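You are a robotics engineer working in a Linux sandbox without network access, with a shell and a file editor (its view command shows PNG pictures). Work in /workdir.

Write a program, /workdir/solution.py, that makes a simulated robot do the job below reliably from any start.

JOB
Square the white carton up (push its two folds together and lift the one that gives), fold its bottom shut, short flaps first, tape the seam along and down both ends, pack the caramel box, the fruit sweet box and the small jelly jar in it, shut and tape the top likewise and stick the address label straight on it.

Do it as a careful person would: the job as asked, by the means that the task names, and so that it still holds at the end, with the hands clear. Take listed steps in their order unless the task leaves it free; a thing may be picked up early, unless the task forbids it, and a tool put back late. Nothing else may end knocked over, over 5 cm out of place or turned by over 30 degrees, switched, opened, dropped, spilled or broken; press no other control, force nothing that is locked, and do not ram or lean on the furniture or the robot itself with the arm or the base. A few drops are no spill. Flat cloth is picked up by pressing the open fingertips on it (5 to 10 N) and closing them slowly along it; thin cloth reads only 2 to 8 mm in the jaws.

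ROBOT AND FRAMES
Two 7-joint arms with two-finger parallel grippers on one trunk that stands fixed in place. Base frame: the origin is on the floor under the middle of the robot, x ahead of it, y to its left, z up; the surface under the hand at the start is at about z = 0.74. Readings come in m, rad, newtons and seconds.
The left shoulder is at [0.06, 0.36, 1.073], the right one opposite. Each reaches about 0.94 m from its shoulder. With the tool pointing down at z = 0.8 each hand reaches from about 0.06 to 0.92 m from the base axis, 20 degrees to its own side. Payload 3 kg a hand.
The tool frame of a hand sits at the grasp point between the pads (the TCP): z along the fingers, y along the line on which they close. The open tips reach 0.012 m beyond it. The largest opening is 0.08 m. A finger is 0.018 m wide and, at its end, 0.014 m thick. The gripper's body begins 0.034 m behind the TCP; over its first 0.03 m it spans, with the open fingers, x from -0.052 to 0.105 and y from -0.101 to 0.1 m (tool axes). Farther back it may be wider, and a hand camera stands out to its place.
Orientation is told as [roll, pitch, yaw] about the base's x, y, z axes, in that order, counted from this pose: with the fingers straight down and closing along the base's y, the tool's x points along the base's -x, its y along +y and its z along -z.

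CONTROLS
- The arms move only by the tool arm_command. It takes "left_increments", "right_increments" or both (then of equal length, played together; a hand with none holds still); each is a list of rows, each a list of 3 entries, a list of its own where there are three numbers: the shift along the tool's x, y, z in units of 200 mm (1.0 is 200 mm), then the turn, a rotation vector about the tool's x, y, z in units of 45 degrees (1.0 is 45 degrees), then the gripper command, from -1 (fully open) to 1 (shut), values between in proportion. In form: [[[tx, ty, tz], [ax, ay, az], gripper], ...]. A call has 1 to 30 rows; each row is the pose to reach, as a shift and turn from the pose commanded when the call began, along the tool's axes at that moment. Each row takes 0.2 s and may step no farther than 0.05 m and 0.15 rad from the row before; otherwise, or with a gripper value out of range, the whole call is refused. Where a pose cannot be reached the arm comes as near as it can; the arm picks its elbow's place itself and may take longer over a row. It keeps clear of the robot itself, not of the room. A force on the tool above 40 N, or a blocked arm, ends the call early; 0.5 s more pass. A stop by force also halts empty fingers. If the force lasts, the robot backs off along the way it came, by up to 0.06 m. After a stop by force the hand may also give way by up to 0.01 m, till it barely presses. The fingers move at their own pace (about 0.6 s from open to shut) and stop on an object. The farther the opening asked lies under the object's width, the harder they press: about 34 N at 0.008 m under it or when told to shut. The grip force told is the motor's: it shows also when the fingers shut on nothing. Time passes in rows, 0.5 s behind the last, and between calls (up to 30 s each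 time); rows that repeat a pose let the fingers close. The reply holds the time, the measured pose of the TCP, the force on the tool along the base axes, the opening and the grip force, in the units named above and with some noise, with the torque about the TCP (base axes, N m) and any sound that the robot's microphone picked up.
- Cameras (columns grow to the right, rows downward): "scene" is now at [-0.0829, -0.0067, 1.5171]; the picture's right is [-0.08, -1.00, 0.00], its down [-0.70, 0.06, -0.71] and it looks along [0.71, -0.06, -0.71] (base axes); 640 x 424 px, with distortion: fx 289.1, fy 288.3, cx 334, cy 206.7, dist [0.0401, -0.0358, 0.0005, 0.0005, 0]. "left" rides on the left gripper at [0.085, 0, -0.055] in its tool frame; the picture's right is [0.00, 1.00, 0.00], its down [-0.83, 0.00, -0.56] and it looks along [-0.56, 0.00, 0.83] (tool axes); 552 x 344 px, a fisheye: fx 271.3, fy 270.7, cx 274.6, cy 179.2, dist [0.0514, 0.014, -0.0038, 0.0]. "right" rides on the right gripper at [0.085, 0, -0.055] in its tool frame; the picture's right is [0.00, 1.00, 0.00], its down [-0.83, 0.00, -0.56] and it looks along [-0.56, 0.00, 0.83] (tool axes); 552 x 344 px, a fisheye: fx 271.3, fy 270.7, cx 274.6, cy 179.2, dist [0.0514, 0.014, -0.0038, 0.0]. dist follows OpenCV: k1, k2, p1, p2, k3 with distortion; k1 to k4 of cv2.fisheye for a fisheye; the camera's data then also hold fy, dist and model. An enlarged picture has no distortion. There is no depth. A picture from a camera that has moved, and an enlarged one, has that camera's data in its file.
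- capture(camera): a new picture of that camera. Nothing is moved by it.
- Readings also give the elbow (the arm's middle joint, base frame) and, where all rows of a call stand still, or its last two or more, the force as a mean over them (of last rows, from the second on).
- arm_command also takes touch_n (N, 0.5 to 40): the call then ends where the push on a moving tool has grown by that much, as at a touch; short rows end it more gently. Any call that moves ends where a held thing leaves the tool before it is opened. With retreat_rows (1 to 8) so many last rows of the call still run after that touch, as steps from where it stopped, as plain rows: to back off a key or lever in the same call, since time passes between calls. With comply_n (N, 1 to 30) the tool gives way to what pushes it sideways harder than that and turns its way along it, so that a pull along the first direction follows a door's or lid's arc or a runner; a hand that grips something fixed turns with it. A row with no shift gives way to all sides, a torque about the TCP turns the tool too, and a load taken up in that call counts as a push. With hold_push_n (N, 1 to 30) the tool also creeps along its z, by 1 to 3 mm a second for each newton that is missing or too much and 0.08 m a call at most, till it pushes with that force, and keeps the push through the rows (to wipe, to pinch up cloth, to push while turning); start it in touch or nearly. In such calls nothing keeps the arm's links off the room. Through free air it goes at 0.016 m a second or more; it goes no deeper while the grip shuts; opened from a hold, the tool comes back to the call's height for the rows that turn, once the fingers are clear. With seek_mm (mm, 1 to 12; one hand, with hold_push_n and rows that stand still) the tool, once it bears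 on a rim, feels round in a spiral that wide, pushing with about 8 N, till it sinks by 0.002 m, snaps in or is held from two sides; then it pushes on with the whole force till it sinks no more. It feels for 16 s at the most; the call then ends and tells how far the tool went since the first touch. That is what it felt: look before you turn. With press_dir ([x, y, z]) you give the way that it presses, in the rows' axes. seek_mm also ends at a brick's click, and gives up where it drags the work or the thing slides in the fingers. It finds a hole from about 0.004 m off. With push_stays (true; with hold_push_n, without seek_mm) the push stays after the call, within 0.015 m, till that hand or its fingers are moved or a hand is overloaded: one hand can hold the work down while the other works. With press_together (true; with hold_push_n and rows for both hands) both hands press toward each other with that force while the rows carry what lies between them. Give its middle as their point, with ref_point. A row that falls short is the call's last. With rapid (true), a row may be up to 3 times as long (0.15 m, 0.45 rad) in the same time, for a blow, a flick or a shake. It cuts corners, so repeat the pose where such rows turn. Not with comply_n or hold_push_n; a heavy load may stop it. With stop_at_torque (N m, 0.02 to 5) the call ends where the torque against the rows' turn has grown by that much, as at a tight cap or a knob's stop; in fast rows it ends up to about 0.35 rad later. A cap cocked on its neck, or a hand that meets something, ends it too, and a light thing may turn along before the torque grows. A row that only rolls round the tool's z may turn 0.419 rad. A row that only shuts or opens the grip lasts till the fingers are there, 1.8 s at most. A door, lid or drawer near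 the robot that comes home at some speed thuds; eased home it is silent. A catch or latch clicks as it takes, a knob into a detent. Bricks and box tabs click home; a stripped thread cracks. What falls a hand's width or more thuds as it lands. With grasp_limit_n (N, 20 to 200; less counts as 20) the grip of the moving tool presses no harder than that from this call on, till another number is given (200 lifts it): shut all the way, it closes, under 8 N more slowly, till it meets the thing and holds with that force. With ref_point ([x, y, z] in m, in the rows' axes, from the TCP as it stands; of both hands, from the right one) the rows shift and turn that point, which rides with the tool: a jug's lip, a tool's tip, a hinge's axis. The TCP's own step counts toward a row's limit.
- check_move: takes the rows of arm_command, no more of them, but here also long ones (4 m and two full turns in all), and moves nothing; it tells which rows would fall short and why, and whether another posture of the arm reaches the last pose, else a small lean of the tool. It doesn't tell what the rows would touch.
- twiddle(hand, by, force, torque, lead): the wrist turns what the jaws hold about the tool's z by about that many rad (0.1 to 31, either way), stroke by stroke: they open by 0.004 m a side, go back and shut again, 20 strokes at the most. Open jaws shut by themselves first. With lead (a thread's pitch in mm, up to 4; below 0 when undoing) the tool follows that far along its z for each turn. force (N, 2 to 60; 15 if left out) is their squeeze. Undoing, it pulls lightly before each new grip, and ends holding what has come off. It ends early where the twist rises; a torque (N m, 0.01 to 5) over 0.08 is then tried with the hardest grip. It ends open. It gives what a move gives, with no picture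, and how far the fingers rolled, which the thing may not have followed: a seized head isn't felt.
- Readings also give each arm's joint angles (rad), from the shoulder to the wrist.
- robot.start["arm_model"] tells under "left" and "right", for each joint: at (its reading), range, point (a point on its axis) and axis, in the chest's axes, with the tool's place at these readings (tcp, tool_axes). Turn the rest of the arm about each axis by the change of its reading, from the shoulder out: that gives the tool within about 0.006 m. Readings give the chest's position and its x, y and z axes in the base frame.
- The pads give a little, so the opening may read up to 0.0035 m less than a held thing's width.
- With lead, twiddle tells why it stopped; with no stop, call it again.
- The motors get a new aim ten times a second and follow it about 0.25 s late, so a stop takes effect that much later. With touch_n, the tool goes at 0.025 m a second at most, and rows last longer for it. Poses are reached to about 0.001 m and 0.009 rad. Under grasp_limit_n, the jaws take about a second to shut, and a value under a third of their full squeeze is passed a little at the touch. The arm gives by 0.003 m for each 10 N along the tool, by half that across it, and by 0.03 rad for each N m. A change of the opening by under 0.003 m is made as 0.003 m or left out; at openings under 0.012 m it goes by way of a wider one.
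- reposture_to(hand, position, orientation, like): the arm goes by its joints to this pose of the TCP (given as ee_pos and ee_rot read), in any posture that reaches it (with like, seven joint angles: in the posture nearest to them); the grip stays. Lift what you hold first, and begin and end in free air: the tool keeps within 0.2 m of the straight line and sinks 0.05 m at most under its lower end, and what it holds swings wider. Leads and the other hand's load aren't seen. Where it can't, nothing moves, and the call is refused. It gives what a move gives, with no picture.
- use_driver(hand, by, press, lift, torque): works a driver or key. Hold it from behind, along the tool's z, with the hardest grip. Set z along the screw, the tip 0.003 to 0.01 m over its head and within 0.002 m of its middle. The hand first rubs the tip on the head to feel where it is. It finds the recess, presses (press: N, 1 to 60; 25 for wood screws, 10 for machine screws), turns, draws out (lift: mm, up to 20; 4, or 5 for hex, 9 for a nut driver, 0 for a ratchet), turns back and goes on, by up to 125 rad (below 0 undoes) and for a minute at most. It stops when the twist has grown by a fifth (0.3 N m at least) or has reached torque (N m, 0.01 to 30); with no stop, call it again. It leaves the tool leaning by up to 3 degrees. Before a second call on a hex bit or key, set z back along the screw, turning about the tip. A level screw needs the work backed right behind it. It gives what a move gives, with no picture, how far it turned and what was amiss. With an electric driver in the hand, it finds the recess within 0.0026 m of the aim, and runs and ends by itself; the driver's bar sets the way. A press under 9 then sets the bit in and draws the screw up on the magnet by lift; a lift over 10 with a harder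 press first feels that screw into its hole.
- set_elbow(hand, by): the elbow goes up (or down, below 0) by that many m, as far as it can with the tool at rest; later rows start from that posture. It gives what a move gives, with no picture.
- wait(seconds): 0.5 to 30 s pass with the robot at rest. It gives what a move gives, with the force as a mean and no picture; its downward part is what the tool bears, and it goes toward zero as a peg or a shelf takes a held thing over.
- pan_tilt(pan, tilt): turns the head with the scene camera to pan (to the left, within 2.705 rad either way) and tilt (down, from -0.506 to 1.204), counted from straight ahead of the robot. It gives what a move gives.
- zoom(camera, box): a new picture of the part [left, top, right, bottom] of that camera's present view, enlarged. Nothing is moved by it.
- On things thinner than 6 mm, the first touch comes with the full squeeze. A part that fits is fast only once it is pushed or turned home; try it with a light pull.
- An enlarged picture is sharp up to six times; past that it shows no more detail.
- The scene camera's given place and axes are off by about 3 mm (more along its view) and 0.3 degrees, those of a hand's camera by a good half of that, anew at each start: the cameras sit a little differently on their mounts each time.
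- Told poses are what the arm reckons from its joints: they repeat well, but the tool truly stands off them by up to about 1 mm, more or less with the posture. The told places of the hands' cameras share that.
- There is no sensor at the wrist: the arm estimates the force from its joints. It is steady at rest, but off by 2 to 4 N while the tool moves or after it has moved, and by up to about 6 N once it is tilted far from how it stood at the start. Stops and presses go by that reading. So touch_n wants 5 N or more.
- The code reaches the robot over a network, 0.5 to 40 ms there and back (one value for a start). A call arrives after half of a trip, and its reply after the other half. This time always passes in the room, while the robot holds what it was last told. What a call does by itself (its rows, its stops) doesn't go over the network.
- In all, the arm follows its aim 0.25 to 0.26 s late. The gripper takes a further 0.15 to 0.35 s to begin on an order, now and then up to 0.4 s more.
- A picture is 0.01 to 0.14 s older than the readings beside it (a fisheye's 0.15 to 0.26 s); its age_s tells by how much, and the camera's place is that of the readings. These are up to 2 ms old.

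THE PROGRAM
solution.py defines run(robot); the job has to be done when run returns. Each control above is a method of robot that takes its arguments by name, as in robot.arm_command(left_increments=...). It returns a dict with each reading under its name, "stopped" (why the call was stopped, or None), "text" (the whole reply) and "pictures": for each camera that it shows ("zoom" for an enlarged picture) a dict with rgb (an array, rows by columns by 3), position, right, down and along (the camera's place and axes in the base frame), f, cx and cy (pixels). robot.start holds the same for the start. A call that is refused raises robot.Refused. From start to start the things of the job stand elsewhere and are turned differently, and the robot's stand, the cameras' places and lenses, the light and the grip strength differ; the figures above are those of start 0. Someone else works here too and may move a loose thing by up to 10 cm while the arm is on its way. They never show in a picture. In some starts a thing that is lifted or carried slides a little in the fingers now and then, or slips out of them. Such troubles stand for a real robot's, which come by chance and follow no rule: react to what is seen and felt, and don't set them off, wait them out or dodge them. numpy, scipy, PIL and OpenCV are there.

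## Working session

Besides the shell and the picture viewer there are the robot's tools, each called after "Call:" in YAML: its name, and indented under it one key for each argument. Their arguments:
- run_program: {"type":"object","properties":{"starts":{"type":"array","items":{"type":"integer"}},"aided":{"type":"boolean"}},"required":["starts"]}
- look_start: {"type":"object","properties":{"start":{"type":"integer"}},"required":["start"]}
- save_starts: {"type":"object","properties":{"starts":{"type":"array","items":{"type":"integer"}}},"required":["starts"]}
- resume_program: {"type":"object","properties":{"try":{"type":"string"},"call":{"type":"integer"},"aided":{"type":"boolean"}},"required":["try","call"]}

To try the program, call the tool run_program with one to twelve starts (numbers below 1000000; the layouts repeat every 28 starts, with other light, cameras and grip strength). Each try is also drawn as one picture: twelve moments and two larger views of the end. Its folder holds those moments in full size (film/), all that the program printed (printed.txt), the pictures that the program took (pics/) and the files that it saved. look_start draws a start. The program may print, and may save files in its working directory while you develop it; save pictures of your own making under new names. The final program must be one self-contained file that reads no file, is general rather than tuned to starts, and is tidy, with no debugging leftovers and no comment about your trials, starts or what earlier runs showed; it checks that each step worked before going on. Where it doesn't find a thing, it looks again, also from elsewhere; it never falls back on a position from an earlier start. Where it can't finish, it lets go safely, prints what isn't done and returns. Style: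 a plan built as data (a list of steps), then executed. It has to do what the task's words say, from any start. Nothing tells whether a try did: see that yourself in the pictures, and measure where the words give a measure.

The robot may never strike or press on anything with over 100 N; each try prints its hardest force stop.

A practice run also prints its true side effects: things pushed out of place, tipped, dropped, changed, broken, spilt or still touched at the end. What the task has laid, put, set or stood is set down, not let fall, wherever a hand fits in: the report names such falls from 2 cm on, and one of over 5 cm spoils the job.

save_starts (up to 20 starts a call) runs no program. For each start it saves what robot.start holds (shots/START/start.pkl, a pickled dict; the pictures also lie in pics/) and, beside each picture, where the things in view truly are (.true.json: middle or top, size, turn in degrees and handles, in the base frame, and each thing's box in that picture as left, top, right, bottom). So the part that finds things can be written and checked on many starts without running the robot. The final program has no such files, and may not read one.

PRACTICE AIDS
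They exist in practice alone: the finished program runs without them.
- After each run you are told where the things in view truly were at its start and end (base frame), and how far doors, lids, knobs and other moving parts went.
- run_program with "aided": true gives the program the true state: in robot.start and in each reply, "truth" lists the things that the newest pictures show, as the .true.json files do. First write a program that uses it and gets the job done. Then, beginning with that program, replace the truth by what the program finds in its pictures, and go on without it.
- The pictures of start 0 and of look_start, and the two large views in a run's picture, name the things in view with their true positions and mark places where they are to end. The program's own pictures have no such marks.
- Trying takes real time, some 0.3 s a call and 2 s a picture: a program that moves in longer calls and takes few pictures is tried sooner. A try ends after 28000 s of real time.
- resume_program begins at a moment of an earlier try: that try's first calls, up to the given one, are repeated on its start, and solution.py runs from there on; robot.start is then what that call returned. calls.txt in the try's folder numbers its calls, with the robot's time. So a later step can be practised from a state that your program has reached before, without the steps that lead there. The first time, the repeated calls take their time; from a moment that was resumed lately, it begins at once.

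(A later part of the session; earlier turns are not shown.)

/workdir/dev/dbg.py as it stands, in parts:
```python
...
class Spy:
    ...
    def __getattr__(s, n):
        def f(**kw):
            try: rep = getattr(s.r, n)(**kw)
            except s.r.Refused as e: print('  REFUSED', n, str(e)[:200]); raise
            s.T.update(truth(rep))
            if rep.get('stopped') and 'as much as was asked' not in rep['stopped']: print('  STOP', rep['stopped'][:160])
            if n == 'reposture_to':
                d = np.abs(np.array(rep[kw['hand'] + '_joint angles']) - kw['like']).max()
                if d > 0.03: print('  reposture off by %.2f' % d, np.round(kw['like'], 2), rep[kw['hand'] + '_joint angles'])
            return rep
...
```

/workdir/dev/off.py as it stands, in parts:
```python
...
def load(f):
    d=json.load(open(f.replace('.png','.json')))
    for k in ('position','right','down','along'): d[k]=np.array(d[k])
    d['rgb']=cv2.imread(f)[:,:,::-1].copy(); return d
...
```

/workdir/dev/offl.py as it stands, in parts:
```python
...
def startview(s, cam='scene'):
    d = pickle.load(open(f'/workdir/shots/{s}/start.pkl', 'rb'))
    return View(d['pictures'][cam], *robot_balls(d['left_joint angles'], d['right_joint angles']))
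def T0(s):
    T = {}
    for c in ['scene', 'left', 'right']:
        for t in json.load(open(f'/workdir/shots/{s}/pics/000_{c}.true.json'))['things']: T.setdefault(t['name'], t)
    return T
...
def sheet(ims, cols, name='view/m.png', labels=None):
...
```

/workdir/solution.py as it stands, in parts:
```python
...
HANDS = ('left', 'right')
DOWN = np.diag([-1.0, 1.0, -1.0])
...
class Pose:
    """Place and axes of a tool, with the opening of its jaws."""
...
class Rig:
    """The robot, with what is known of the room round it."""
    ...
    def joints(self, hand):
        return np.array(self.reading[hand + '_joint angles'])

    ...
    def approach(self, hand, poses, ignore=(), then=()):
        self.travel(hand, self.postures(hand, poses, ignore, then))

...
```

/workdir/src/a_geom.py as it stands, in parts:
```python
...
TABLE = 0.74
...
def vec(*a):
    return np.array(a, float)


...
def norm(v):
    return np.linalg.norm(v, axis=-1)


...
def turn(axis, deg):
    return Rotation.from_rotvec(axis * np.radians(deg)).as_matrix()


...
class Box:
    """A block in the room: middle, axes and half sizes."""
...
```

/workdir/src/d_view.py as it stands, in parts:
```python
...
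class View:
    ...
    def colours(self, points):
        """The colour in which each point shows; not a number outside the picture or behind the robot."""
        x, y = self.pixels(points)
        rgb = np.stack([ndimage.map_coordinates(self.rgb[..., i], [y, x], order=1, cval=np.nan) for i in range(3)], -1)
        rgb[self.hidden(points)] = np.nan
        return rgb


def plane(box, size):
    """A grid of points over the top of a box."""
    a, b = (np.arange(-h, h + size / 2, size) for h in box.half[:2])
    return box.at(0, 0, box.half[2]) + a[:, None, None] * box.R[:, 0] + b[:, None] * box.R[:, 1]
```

View /workdir/view/m.png

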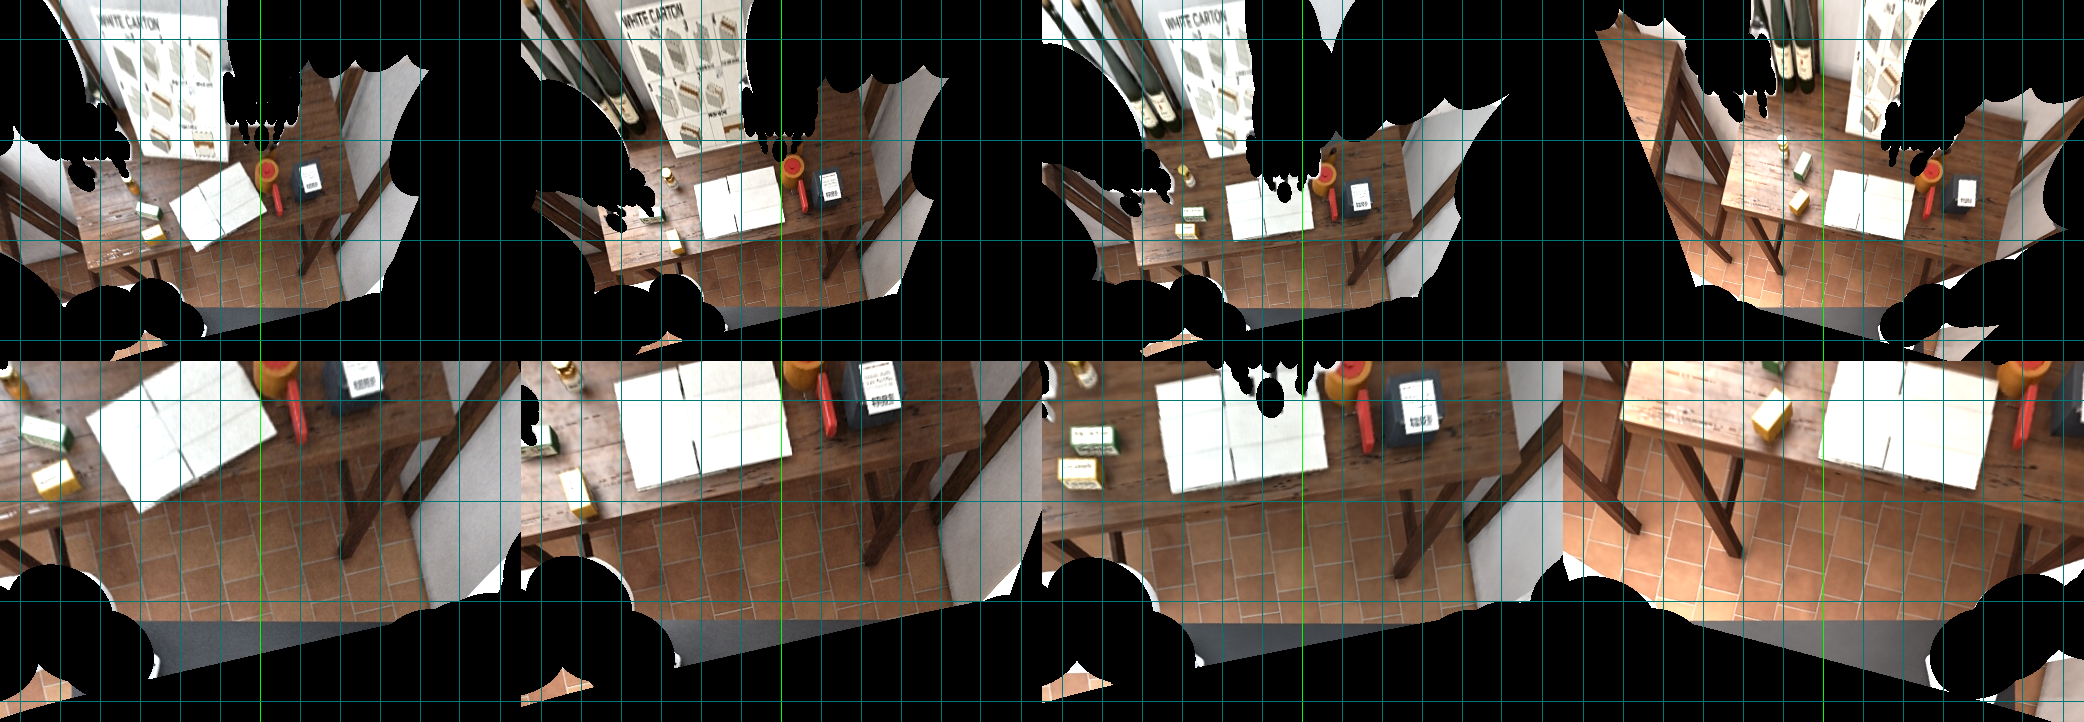

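```bash
cd /workdir && cat > /tmp/a.py <<'EOF'
exec(open('/workdir/dev/offl.py').read())
def find_table(view):
    best = None
    def grey(yaw):
        return np.log(view.colours(plane(Box((0.6, 0, TABLE), turn(Z, yaw), (0.4, 1.2, 0)), 0.005)) + 10)
    def front(yaw):
        g = grey(yaw).mean(-1)[:, 100:-100]
        step = np.nan_to_num(np.clip(g[:-2] - g[2:], -0.2, 0.2)).mean(1)[20:110]
        return step.max(), yaw, 21 + step.argmax()
    score, yaw, row = max(front(y) for y in range(-20, 21))
    g = grey(yaw)[row + 6:row + 80]
    step = norm(np.nan_to_num(np.clip(g[:, :-2] - g[:, 2:], -0.2, 0.2))).mean(0)
    step -= ndimage.median_filter(step, 21)
    a, b = step[:200].argmax(), 280 + step[280:].argmax()
    return score, yaw, 0.2 + row * 0.005, -1.2 + 0.005 * (a + 1), -1.2 + 0.005 * (b + 1), step[a], step[b]
for s in range(28):
    r = find_table(startview(s)); T = T0(s)
    print(s, np.round(r, 3), round(r[4] - r[3], 3), T['label feeder']['centre'][:2] if 'label feeder' in T else '')
EOF
time python3 /tmp/a.py
```

```text
0 [ 0.057 10.     0.505 -0.275  0.66   0.158  0.06 ] 0.935 [0.732, -0.488]
1 [ 0.088 14.     0.53  -0.615  0.285  0.198  0.213] 0.9 
2 [ 0.073  5.     0.49  -0.55   0.35   0.223  0.192] 0.9 [0.648, -0.273]
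3 [ 0.073  9.     0.48  -0.6    0.795  0.251  0.164] 1.395 
4 [ 0.065  2.     0.515 -0.58   1.14   0.261  0.217] 1.72 [0.755, -0.335]
5 [ 0.053 12.     0.525 -0.495  0.9    0.238  0.168] 1.395 [0.754, -0.217]
6 [ 0.095 -2.     0.45  -0.785  0.93   0.268  0.212] 1.715 [0.591, -0.54]
7 [ 0.076  6.     0.485 -0.685  0.235  0.273  0.213] 0.92 
8 [ 0.078 -1.     0.49  -0.7    0.205  0.273  0.209] 0.905 [0.581, -0.423]
9 [  0.078 -12.      0.45   -0.385   0.535   0.171   0.192] 0.92 [0.488, -0.62]
10 [ 0.065 -3.     0.305 -0.685  0.695  0.156  0.231] 1.38 [0.674, -0.448]
11 [ 0.079  5.     0.47  -0.59   0.3    0.123  0.207] 0.89 
12 [ 0.071 12.     0.49  -0.515  0.395  0.236  0.193] 0.91 [0.705, -0.214]
13 [ 0.068  1.     0.475 -0.715  0.695  0.246  0.206] 1.41 [0.648, -0.431]
14 [ 0.086 -5.     0.48  -0.745  0.97   0.252  0.215] 1.715 [0.529, -0.453]
15 [ 0.077 -9.     0.56  -0.875  0.85   0.278  0.208] 1.725 [0.591, -0.607]
16 [  0.067 -11.      0.465  -0.86    0.545   0.182   0.225] 1.405 
17 [  0.081 -13.      0.745  -0.88    0.91    0.264   0.203] 1.79 
18 [ 0.084 -6.     0.575 -0.665  0.27   0.238  0.131] 0.935 [0.603, -0.409]
19 [ 0.072  7.     0.56  -0.685  0.705  0.255  0.225] 1.39 [0.7, -0.401]
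20 [ 0.076 -6.     0.63  -0.85   0.945  0.237  0.208] 1.795 [0.502, -0.596]
21 [ 0.074  8.     0.465 -0.545  0.355  0.275  0.236] 0.9 [0.672, -0.253]
22 [ 0.074 -9.     0.49  -0.725  0.97   0.243  0.214] 1.695 [0.546, -0.457]
23 [ 0.078  9.     0.48  -0.635  0.26   0.229  0.202] 0.895 
24 [  0.087 -15.      0.56   -0.885   0.845   0.223   0.149] 1.73 [0.515, -0.611]
25 [ 0.074  3.     0.505 -0.615  1.08   0.274  0.198] 1.695 
26 [ 0.072 16.     0.585 -0.635  0.27   0.175  0.151] 0.905 [0.748, -0.324]
27 [ 0.073  6.     0.555 -0.545  0.23   0.064  0.151] 0.775 [0.658, -0.438]
real	0m27.579s
user	0m25.674s
sys	0m2.080s
```

```bash
cd /workdir && cat > dev/mk.sh <<'EOF'
#!/bin/bash
cd /workdir; cat src/[a-y]*.py dev/dbg.py ${@:-dev/e1.py} > solution.py; python3 -m py_compile solution.py
EOF
cat > dev/e1.py <<'EOF'
import pickle
def run(robot):
    robot = Spy(robot); rig = Rig(robot)
    for h in HANDS:
        rig.approach(h, [Pose((0.3, -SIDE[h] * 0.52, 1.15), DOWN, 0.08)])
    out = {'q': [rig.joints(h) for h in HANDS]}
    out['full'] = robot.capture(camera='scene')['pictures']['scene']
    out['z'] = [robot.zoom(camera='scene', box=b)['pictures']['zoom'] for b in ([90, 110, 350, 282], [280, 110, 540, 282])]
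    out['T'] = robot.T
    pickle.dump(out, open('survey.pkl', 'wb'))
    robot.pan_tilt(pan=2.5, tilt=-0.4)
EOF
sed -i "s/if d > 0.03: print/if d > 0.15: print/" dev/dbg.py; dev/mk.sh
```

```text
(no output)
```

Call:
run_program:
  starts: [0,1,2,3]
  aided: true

```text
start 0: the program ran to its end; ended at 10 s after 8 calls; force stops 0; side effects: none; picture: runs/040_start0/film.png
truly, at the start (base frame, m): white carton middle [0.647, 0.03, 0.742], turned -77.0 degrees; caramel box middle [0.574, 0.294, 0.757], turned -132.0 degrees; white carton inside top [0.601, 0.019, 0.828], turned -77.0 degrees; fruit sweet box middle [0.681, 0.316, 0.755], turned -108.0 degrees; small jelly jar middle [0.833, 0.338, 0.769], turned -159.0 degrees; address label middle [0.706, -0.485, 0.815], turned -97.0 degrees; white carton back bottom flap middle [0.59, -0.157, 0.752], turned to 0.0 degrees (shut 90.0, open 0.0); white carton back wall middle [0.684, -0.136, 0.752], turned to 178.0 degrees (shut 90.0, open 0.0); red tape gun middle [0.697, -0.328, 0.769], turned 4.0 degrees; white carton back top flap middle [0.778, -0.115, 0.752], turned to 0.0 degrees (shut 90.0, open 0.0); white carton front bottom flap middle [0.553, 0.009, 0.742], turned to 0.0 degrees (shut 90.0, open 0.0); white carton left bottom flap middle [0.549, 0.044, 0.749], turned to 0.0 degrees (shut 90.0, open 0.0); white carton left wall middle [0.639, 0.064, 0.749], turned to 2.0 degrees (shut 90.0, open 0.0); white carton front top flap middle [0.741, 0.051, 0.742], turned to 0.0 degrees (shut 90.0, open 0.0); white carton left top flap middle [0.729, 0.084, 0.749], turned to 0.0 degrees (shut 90.0, open 0.0); label feeder middle [0.732, -0.488, 0.777], turned -97.0 degrees
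truly, at the end (base frame, m): white carton middle [0.647, 0.03, 0.742], turned -77.0 degrees; caramel box middle [0.574, 0.294, 0.757], turned -132.0 degrees; white carton inside top [0.601, 0.019, 0.828], turned -77.0 degrees; fruit sweet box middle [0.681, 0.316, 0.755], turned -108.0 degrees; small jelly jar middle [0.833, 0.338, 0.769], turned -159.0 degrees; address label middle [0.706, -0.485, 0.815], turned -97.0 degrees
truly, parts that move: white carton back bottom flap turns from 90 (shut) to 0 (open) degrees: 0 at the start, 0 to 0 on the way, 0 at the end; white carton back wall turns from 90 (shut) to 0 (open) degrees: 178 at the start, 178 to 178 on the way, 178 at the end; white carton back top flap turns from 90 (shut) to 0 (open) degrees: 0 at the start, 0 to 0 on the way, 0 at the end; white carton front bottom flap turns from 90 (shut) to 0 (open) degrees: 0 at the start, 0 to 0 on the way, 0 at the end; white carton left bottom flap turns from 90 (shut) to 0 (open) degrees: 0 at the start, 0 to 0 on the way, 0 at the end; white carton left wall turns from 90 (shut) to 0 (open) degrees: 2 at the start, 2 to 2 on the way, 2 at the end; white carton front top flap turns from 90 (shut) to 0 (open) degrees: 0 at the start, 0 to 0 on the way, 0 at the end; white carton left top flap turns from 90 (shut) to 0 (open) degrees: 0 at the start, 0 to 0 on the way, 0 at the end

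start 1: the program ran to its end; ended at 10 s after 8 calls; force stops 0; side effects: none; picture: runs/040_start1/film.png
truly, at the start (base frame, m): white carton middle [0.642, 0.184, 0.742], turned -78.0 degrees; caramel box middle [0.806, 0.354, 0.757], turned -178.0 degrees; white carton inside top [0.596, 0.174, 0.828], turned -78.0 degrees; fruit sweet box middle [0.692, 0.449, 0.755], turned 82.0 degrees; small jelly jar middle [0.497, 0.469, 0.769], turned 136.0 degrees; address label middle [0.671, -0.326, 0.815], turned -78.0 degrees; white carton left bottom flap middle [0.544, 0.199, 0.749], turned to 0.0 degrees (shut 90.0, open 0.0); white carton front bottom flap middle [0.548, 0.164, 0.742], turned to 0.0 degrees (shut 90.0, open 0.0); white carton back bottom flap middle [0.584, -0.002, 0.752], turned to 0.0 degrees (shut 90.0, open 0.0); white carton right bottom flap middle [0.595, -0.036, 0.745], turned to -0.0 degrees (shut 90.0, open 0.0); white carton left wall middle [0.635, 0.218, 0.749], turned to 2.0 degrees (shut 90.0, open 0.0); white carton back wall middle [0.678, 0.018, 0.752], turned to 178.0 degrees (shut 90.0, open 0.0); white carton left top flap middle [0.725, 0.238, 0.749], turned to 0.0 degrees (shut 90.0, open 0.0)
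truly, at the end (base frame, m): white carton middle [0.642, 0.184, 0.742], turned -78.0 degrees; caramel box middle [0.806, 0.354, 0.757], turned -178.0 degrees; white carton inside top [0.596, 0.174, 0.828], turned -78.0 degrees; fruit sweet box middle [0.692, 0.449, 0.755], turned 82.0 degrees; small jelly jar middle [0.497, 0.469, 0.769], turned 136.0 degrees; address label middle [0.671, -0.326, 0.815], turned -78.0 degrees
truly, parts that move: white carton left bottom flap turns from 90 (shut) to 0 (open) degrees: 0 at the start, 0 to 0 on the way, 0 at the end; white carton front bottom flap turns from 90 (shut) to 0 (open) degrees: 0 at the start, 0 to 0 on the way, 0 at the end; white carton back bottom flap turns from 90 (shut) to 0 (open) degrees: 0 at the start, 0 to 0 on the way, 0 at the end; white carton right bottom flap turns from 90 (shut) to 0 (open) degrees: -0 at the start, -0 to -0 on the way, -0 at the end; white carton left wall turns from 90 (shut) to 0 (open) degrees: 2 at the start, 2 to 2 on the way, 2 at the end; white carton back wall turns from 90 (shut) to 0 (open) degrees: 178 at the start, 178 to 178 on the way, 178 at the end; white carton left top flap turns from 90 (shut) to 0 (open) degrees: 0 at the start, 0 to 0 on the way, 0 at the end

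start 2: the program ran to its end; ended at 9 s after 8 calls; force stops 0; side effects: none; picture: runs/040_start2/film.png
truly, at the start (base frame, m): caramel box middle [0.496, 0.497, 0.757], turned 99.0 degrees; white carton inside top [0.61, 0.231, 0.828], turned -85.0 degrees; fruit sweet box middle [0.597, 0.531, 0.755], turned -155.0 degrees; small jelly jar middle [0.59, 0.412, 0.769], turned -170.0 degrees; address label middle [0.622, -0.275, 0.815], turned -85.0 degrees; white carton back bottom flap middle [0.576, 0.057, 0.752], turned to 0.0 degrees (shut 90.0, open 0.0); white carton right bottom flap middle [0.583, 0.023, 0.745], turned to -0.0 degrees (shut 90.0, open 0.0); white carton back wall middle [0.672, 0.066, 0.752], turned to 178.0 degrees (shut 90.0, open 0.0); red tape gun middle [0.724, -0.135, 0.769], turned 5.0 degrees; white carton back top flap middle [0.768, 0.074, 0.752], turned to 0.0 degrees (shut 90.0, open 0.0); white carton left bottom flap middle [0.562, 0.262, 0.749], turned to 0.0 degrees (shut 90.0, open 0.0); label feeder middle [0.648, -0.273, 0.777], turned -85.0 degrees; white carton front bottom flap middle [0.561, 0.227, 0.742], turned to 0.0 degrees (shut 90.0, open 0.0); white carton left wall middle [0.654, 0.27, 0.749], turned to 2.0 degrees (shut 90.0, open 0.0)
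truly, at the end (base frame, m): caramel box middle [0.496, 0.497, 0.757], turned 99.0 degrees; white carton inside top [0.61, 0.231, 0.828], turned -85.0 degrees; fruit sweet box middle [0.597, 0.531, 0.755], turned -155.0 degrees; small jelly jar middle [0.59, 0.412, 0.769], turned -170.0 degrees; address label middle [0.622, -0.275, 0.815], turned -85.0 degrees
truly, parts that move: white carton back bottom flap turns from 90 (shut) to 0 (open) degrees: 0 at the start, 0 to 0 on the way, 0 at the end; white carton right bottom flap turns from 90 (shut) to 0 (open) degrees: -0 at the start, -0 to -0 on the way, -0 at the end; white carton back wall turns from 90 (shut) to 0 (open) degrees: 178 at the start, 178 to 178 on the way, 178 at the end; white carton back top flap turns from 90 (shut) to 0 (open) degrees: 0 at the start, 0 to 0 on the way, 0 at the end; white carton left bottom flap turns from 90 (shut) to 0 (open) degrees: 0 at the start, 0 to 0 on the way, 0 at the end; white carton front bottom flap turns from 90 (shut) to 0 (open) degrees: 0 at the start, 0 to 0 on the way, 0 at the end; white carton left wall turns from 90 (shut) to 0 (open) degrees: 2 at the start, 2 to 2 on the way, 2 at the end

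start 3: the program ran to its end; ended at 9 s after 8 calls; force stops 0; side effects: none; picture: runs/040_start3/film.png
truly, at the start (base frame, m): white carton middle [0.6, 0.179, 0.742], turned -81.0 degrees; caramel box middle [0.472, 0.465, 0.757], turned 175.0 degrees; white carton inside top [0.554, 0.172, 0.828], turned -81.0 degrees; fruit sweet box middle [0.702, 0.372, 0.755], turned -1.0 degrees; small jelly jar middle [0.694, 0.499, 0.769], turned 16.0 degrees; address label middle [0.601, -0.332, 0.815], turned -81.0 degrees; white carton back wall middle [0.627, 0.011, 0.752], turned to 178.0 degrees (shut 90.0, open 0.0); white carton back bottom flap middle [0.532, -0.004, 0.752], turned to 0.0 degrees (shut 90.0, open 0.0); white carton left bottom flap middle [0.503, 0.199, 0.749], turned to 0.0 degrees (shut 90.0, open 0.0); white carton back top flap middle [0.722, 0.027, 0.752], turned to 0.0 degrees (shut 90.0, open 0.0); white carton front bottom flap middle [0.505, 0.164, 0.742], turned to 0.0 degrees (shut 90.0, open 0.0); white carton left wall middle [0.595, 0.214, 0.749], turned to 2.0 degrees (shut 90.0, open 0.0); red tape gun middle [0.693, -0.185, 0.769], turned 9.0 degrees; white carton front top flap middle [0.695, 0.194, 0.742], turned to 0.0 degrees (shut 90.0, open 0.0); white carton left top flap middle [0.686, 0.228, 0.749], turned to 0.0 degrees (shut 90.0, open 0.0)
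truly, at the end (base frame, m): white carton middle [0.6, 0.179, 0.742], turned -81.0 degrees; caramel box middle [0.472, 0.465, 0.757], turned 175.0 degrees; white carton inside top [0.554, 0.172, 0.828], turned -81.0 degrees; fruit sweet box middle [0.702, 0.372, 0.755], turned -1.0 degrees; small jelly jar middle [0.694, 0.499, 0.769], turned 16.0 degrees; address label middle [0.601, -0.332, 0.815], turned -81.0 degrees
truly, parts that move: white carton back wall turns from 90 (shut) to 0 (open) degrees: 178 at the start, 178 to 178 on the way, 178 at the end; white carton back bottom flap turns from 90 (shut) to 0 (open) degrees: 0 at the start, 0 to 0 on the way, 0 at the end; white carton left bottom flap turns from 90 (shut) to 0 (open) degrees: 0 at the start, 0 to 0 on the way, 0 at the end; white carton back top flap turns from 90 (shut) to 0 (open) degrees: 0 at the start, 0 to 0 on the way, 0 at the end; white carton front bottom flap turns from 90 (shut) to 0 (open) degrees: 0 at the start, 0 to 0 on the way, 0 at the end; white carton left wall turns from 90 (shut) to 0 (open) degrees: 2 at the start, 2 to 2 on the way, 2 at the end; white carton front top flap turns from 90 (shut) to 0 (open) degrees: 0 at the start, 0 to 0 on the way, 0 at the end; white carton left top flap turns from 90 (shut) to 0 (open) degrees: 0 at the start, 0 to 0 on the way, 0 at the end
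```

```bash
cd /workdir
cat > /tmp/a.py <<'EOF'
exec(open('/workdir/dev/offl.py').read())
ims = []
for s in (0, 2):
    d = pickle.load(open(f'/workdir/runs/040_start{s}/survey.pkl', 'rb')); ims += [d['full']['rgb']] + [z['rgb'] for z in d['z']]
    print({k: (v['centre'], v['size'], v['yaw'], v.get('tilt')) for k, v in d['T'].items() if 'carton' not in k})
sheet(ims, 3)
EOF
python3 /tmp/a.py
```

```text
{'caramel box': ([0.574, 0.294, 0.757], [0.095, 0.052, 0.034], -132.0, 0), 'fruit sweet box': ([0.681, 0.316, 0.755], [0.11, 0.048, 0.03], -108.0, 0), 'small jelly jar': ([0.833, 0.338, 0.769], [0.052, 0.052, 0.058], -159.0, 0), 'address label': ([0.706, -0.485, 0.815], [0.076, 0.114, 0.0], -97.0, 0), 'red tape gun': ([0.697, -0.328, 0.769], [0.307, 0.125, 0.058], 4.0, 0), 'label feeder': ([0.732, -0.488, 0.777], [0.12, 0.118, 0.075], -97.0, 0)}
{'caramel box': ([0.496, 0.497, 0.757], [0.095, 0.052, 0.034], 99.0, 0), 'fruit sweet box': ([0.597, 0.531, 0.755], [0.11, 0.048, 0.03], -155.0, 0), 'small jelly jar': ([0.59, 0.412, 0.769], [0.052, 0.052, 0.058], -170.0, 0), 'address label': ([0.622, -0.275, 0.815], [0.076, 0.114, 0.0], -85.0, 0), 'red tape gun': ([0.724, -0.135, 0.769], [0.307, 0.125, 0.058], 5.0, 0), 'label feeder': ([0.648, -0.273, 0.777], [0.12, 0.118, 0.075], -85.0, 0)}
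```

View /workdir/view/m.png

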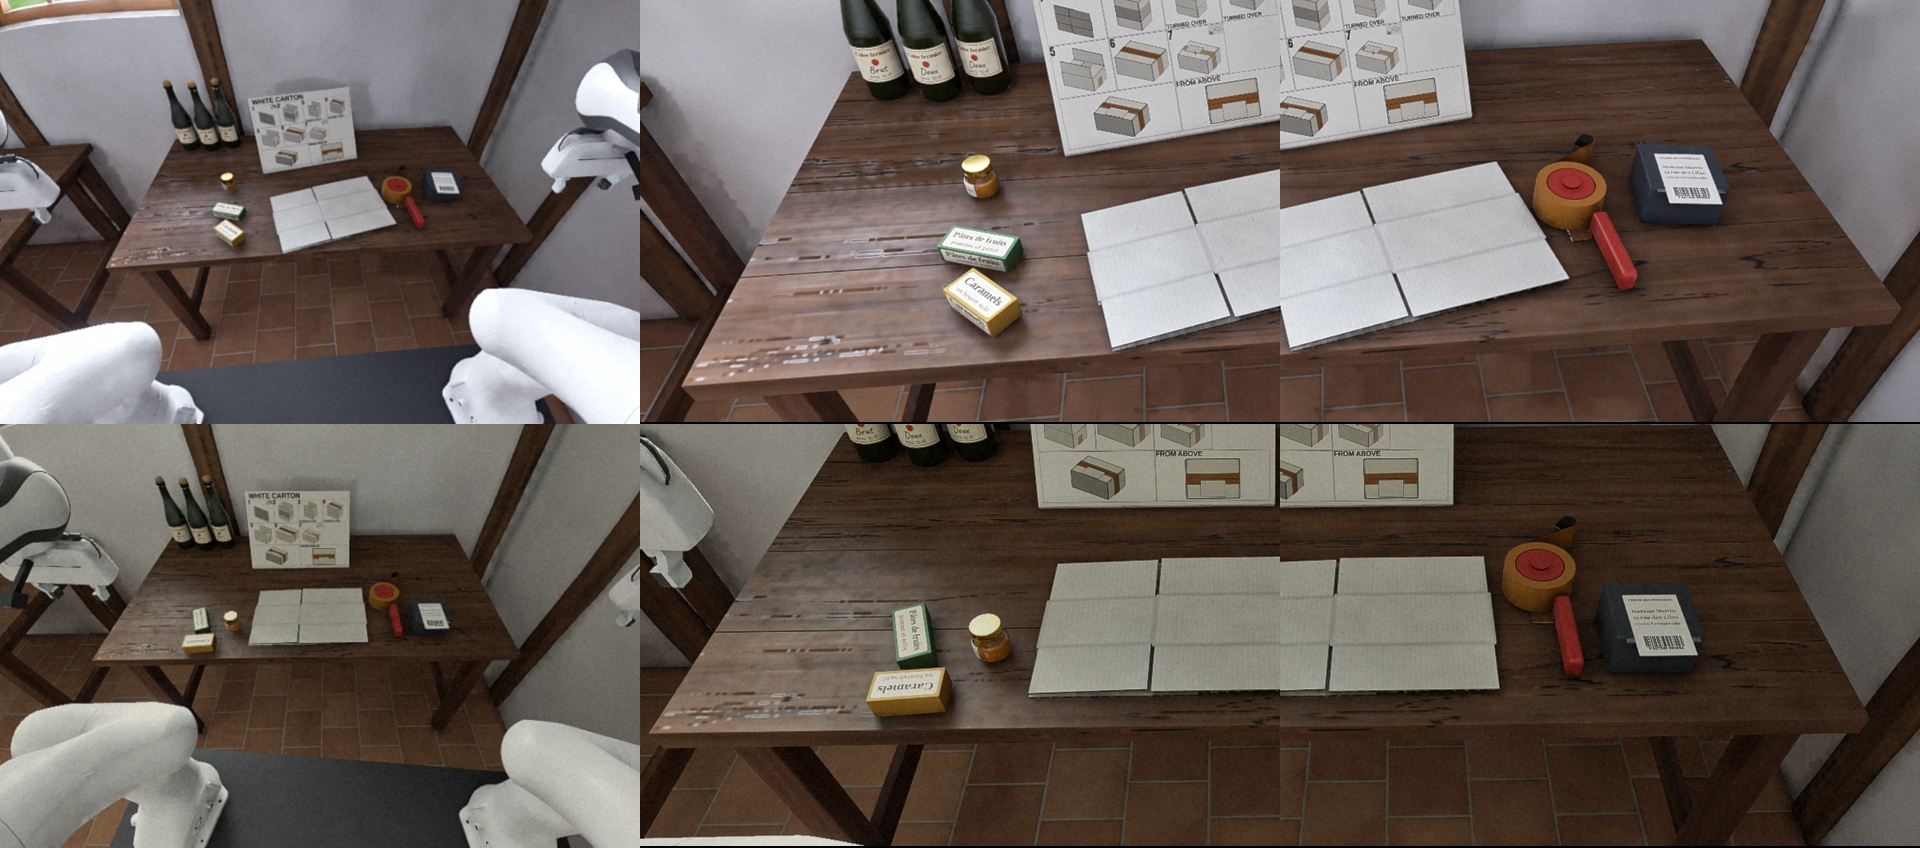

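```bash
cd /workdir && cat > /tmp/a.py <<'EOF'
exec(open('/workdir/dev/offl.py').read())
ims = []; lab = []
for cam in ('scene', 'left'):
  for s in range(28):
    T = T0(s); t = T['small jelly jar']; v = startview(s, cam)
    ims.append(v.colours(plane(Box(vec(*t['centre']) + Z * 0.029, np.eye(3), (0.06, 0.06, 0)), 0.001))[::-1, ::-1]); lab.append(s)
for n, cam, z in (('caramel box', 'left', 0.017), ('fruit sweet box', 'left', 0.015), ('address label', 'right', 0)):
  for s in range(14):
    T = T0(s); t = T[n]; v = startview(s, cam)
    ims.append(v.colours(plane(Box(vec(*t['centre']) + Z * z, turn(Z, t['yaw']), (0.06, 0.06, 0)), 0.001))[::-1, ::-1]); lab.append(s)
sheet(ims, 14, labels=lab)
EOF
python3 /tmp/a.py
```

```text
(no output)
```

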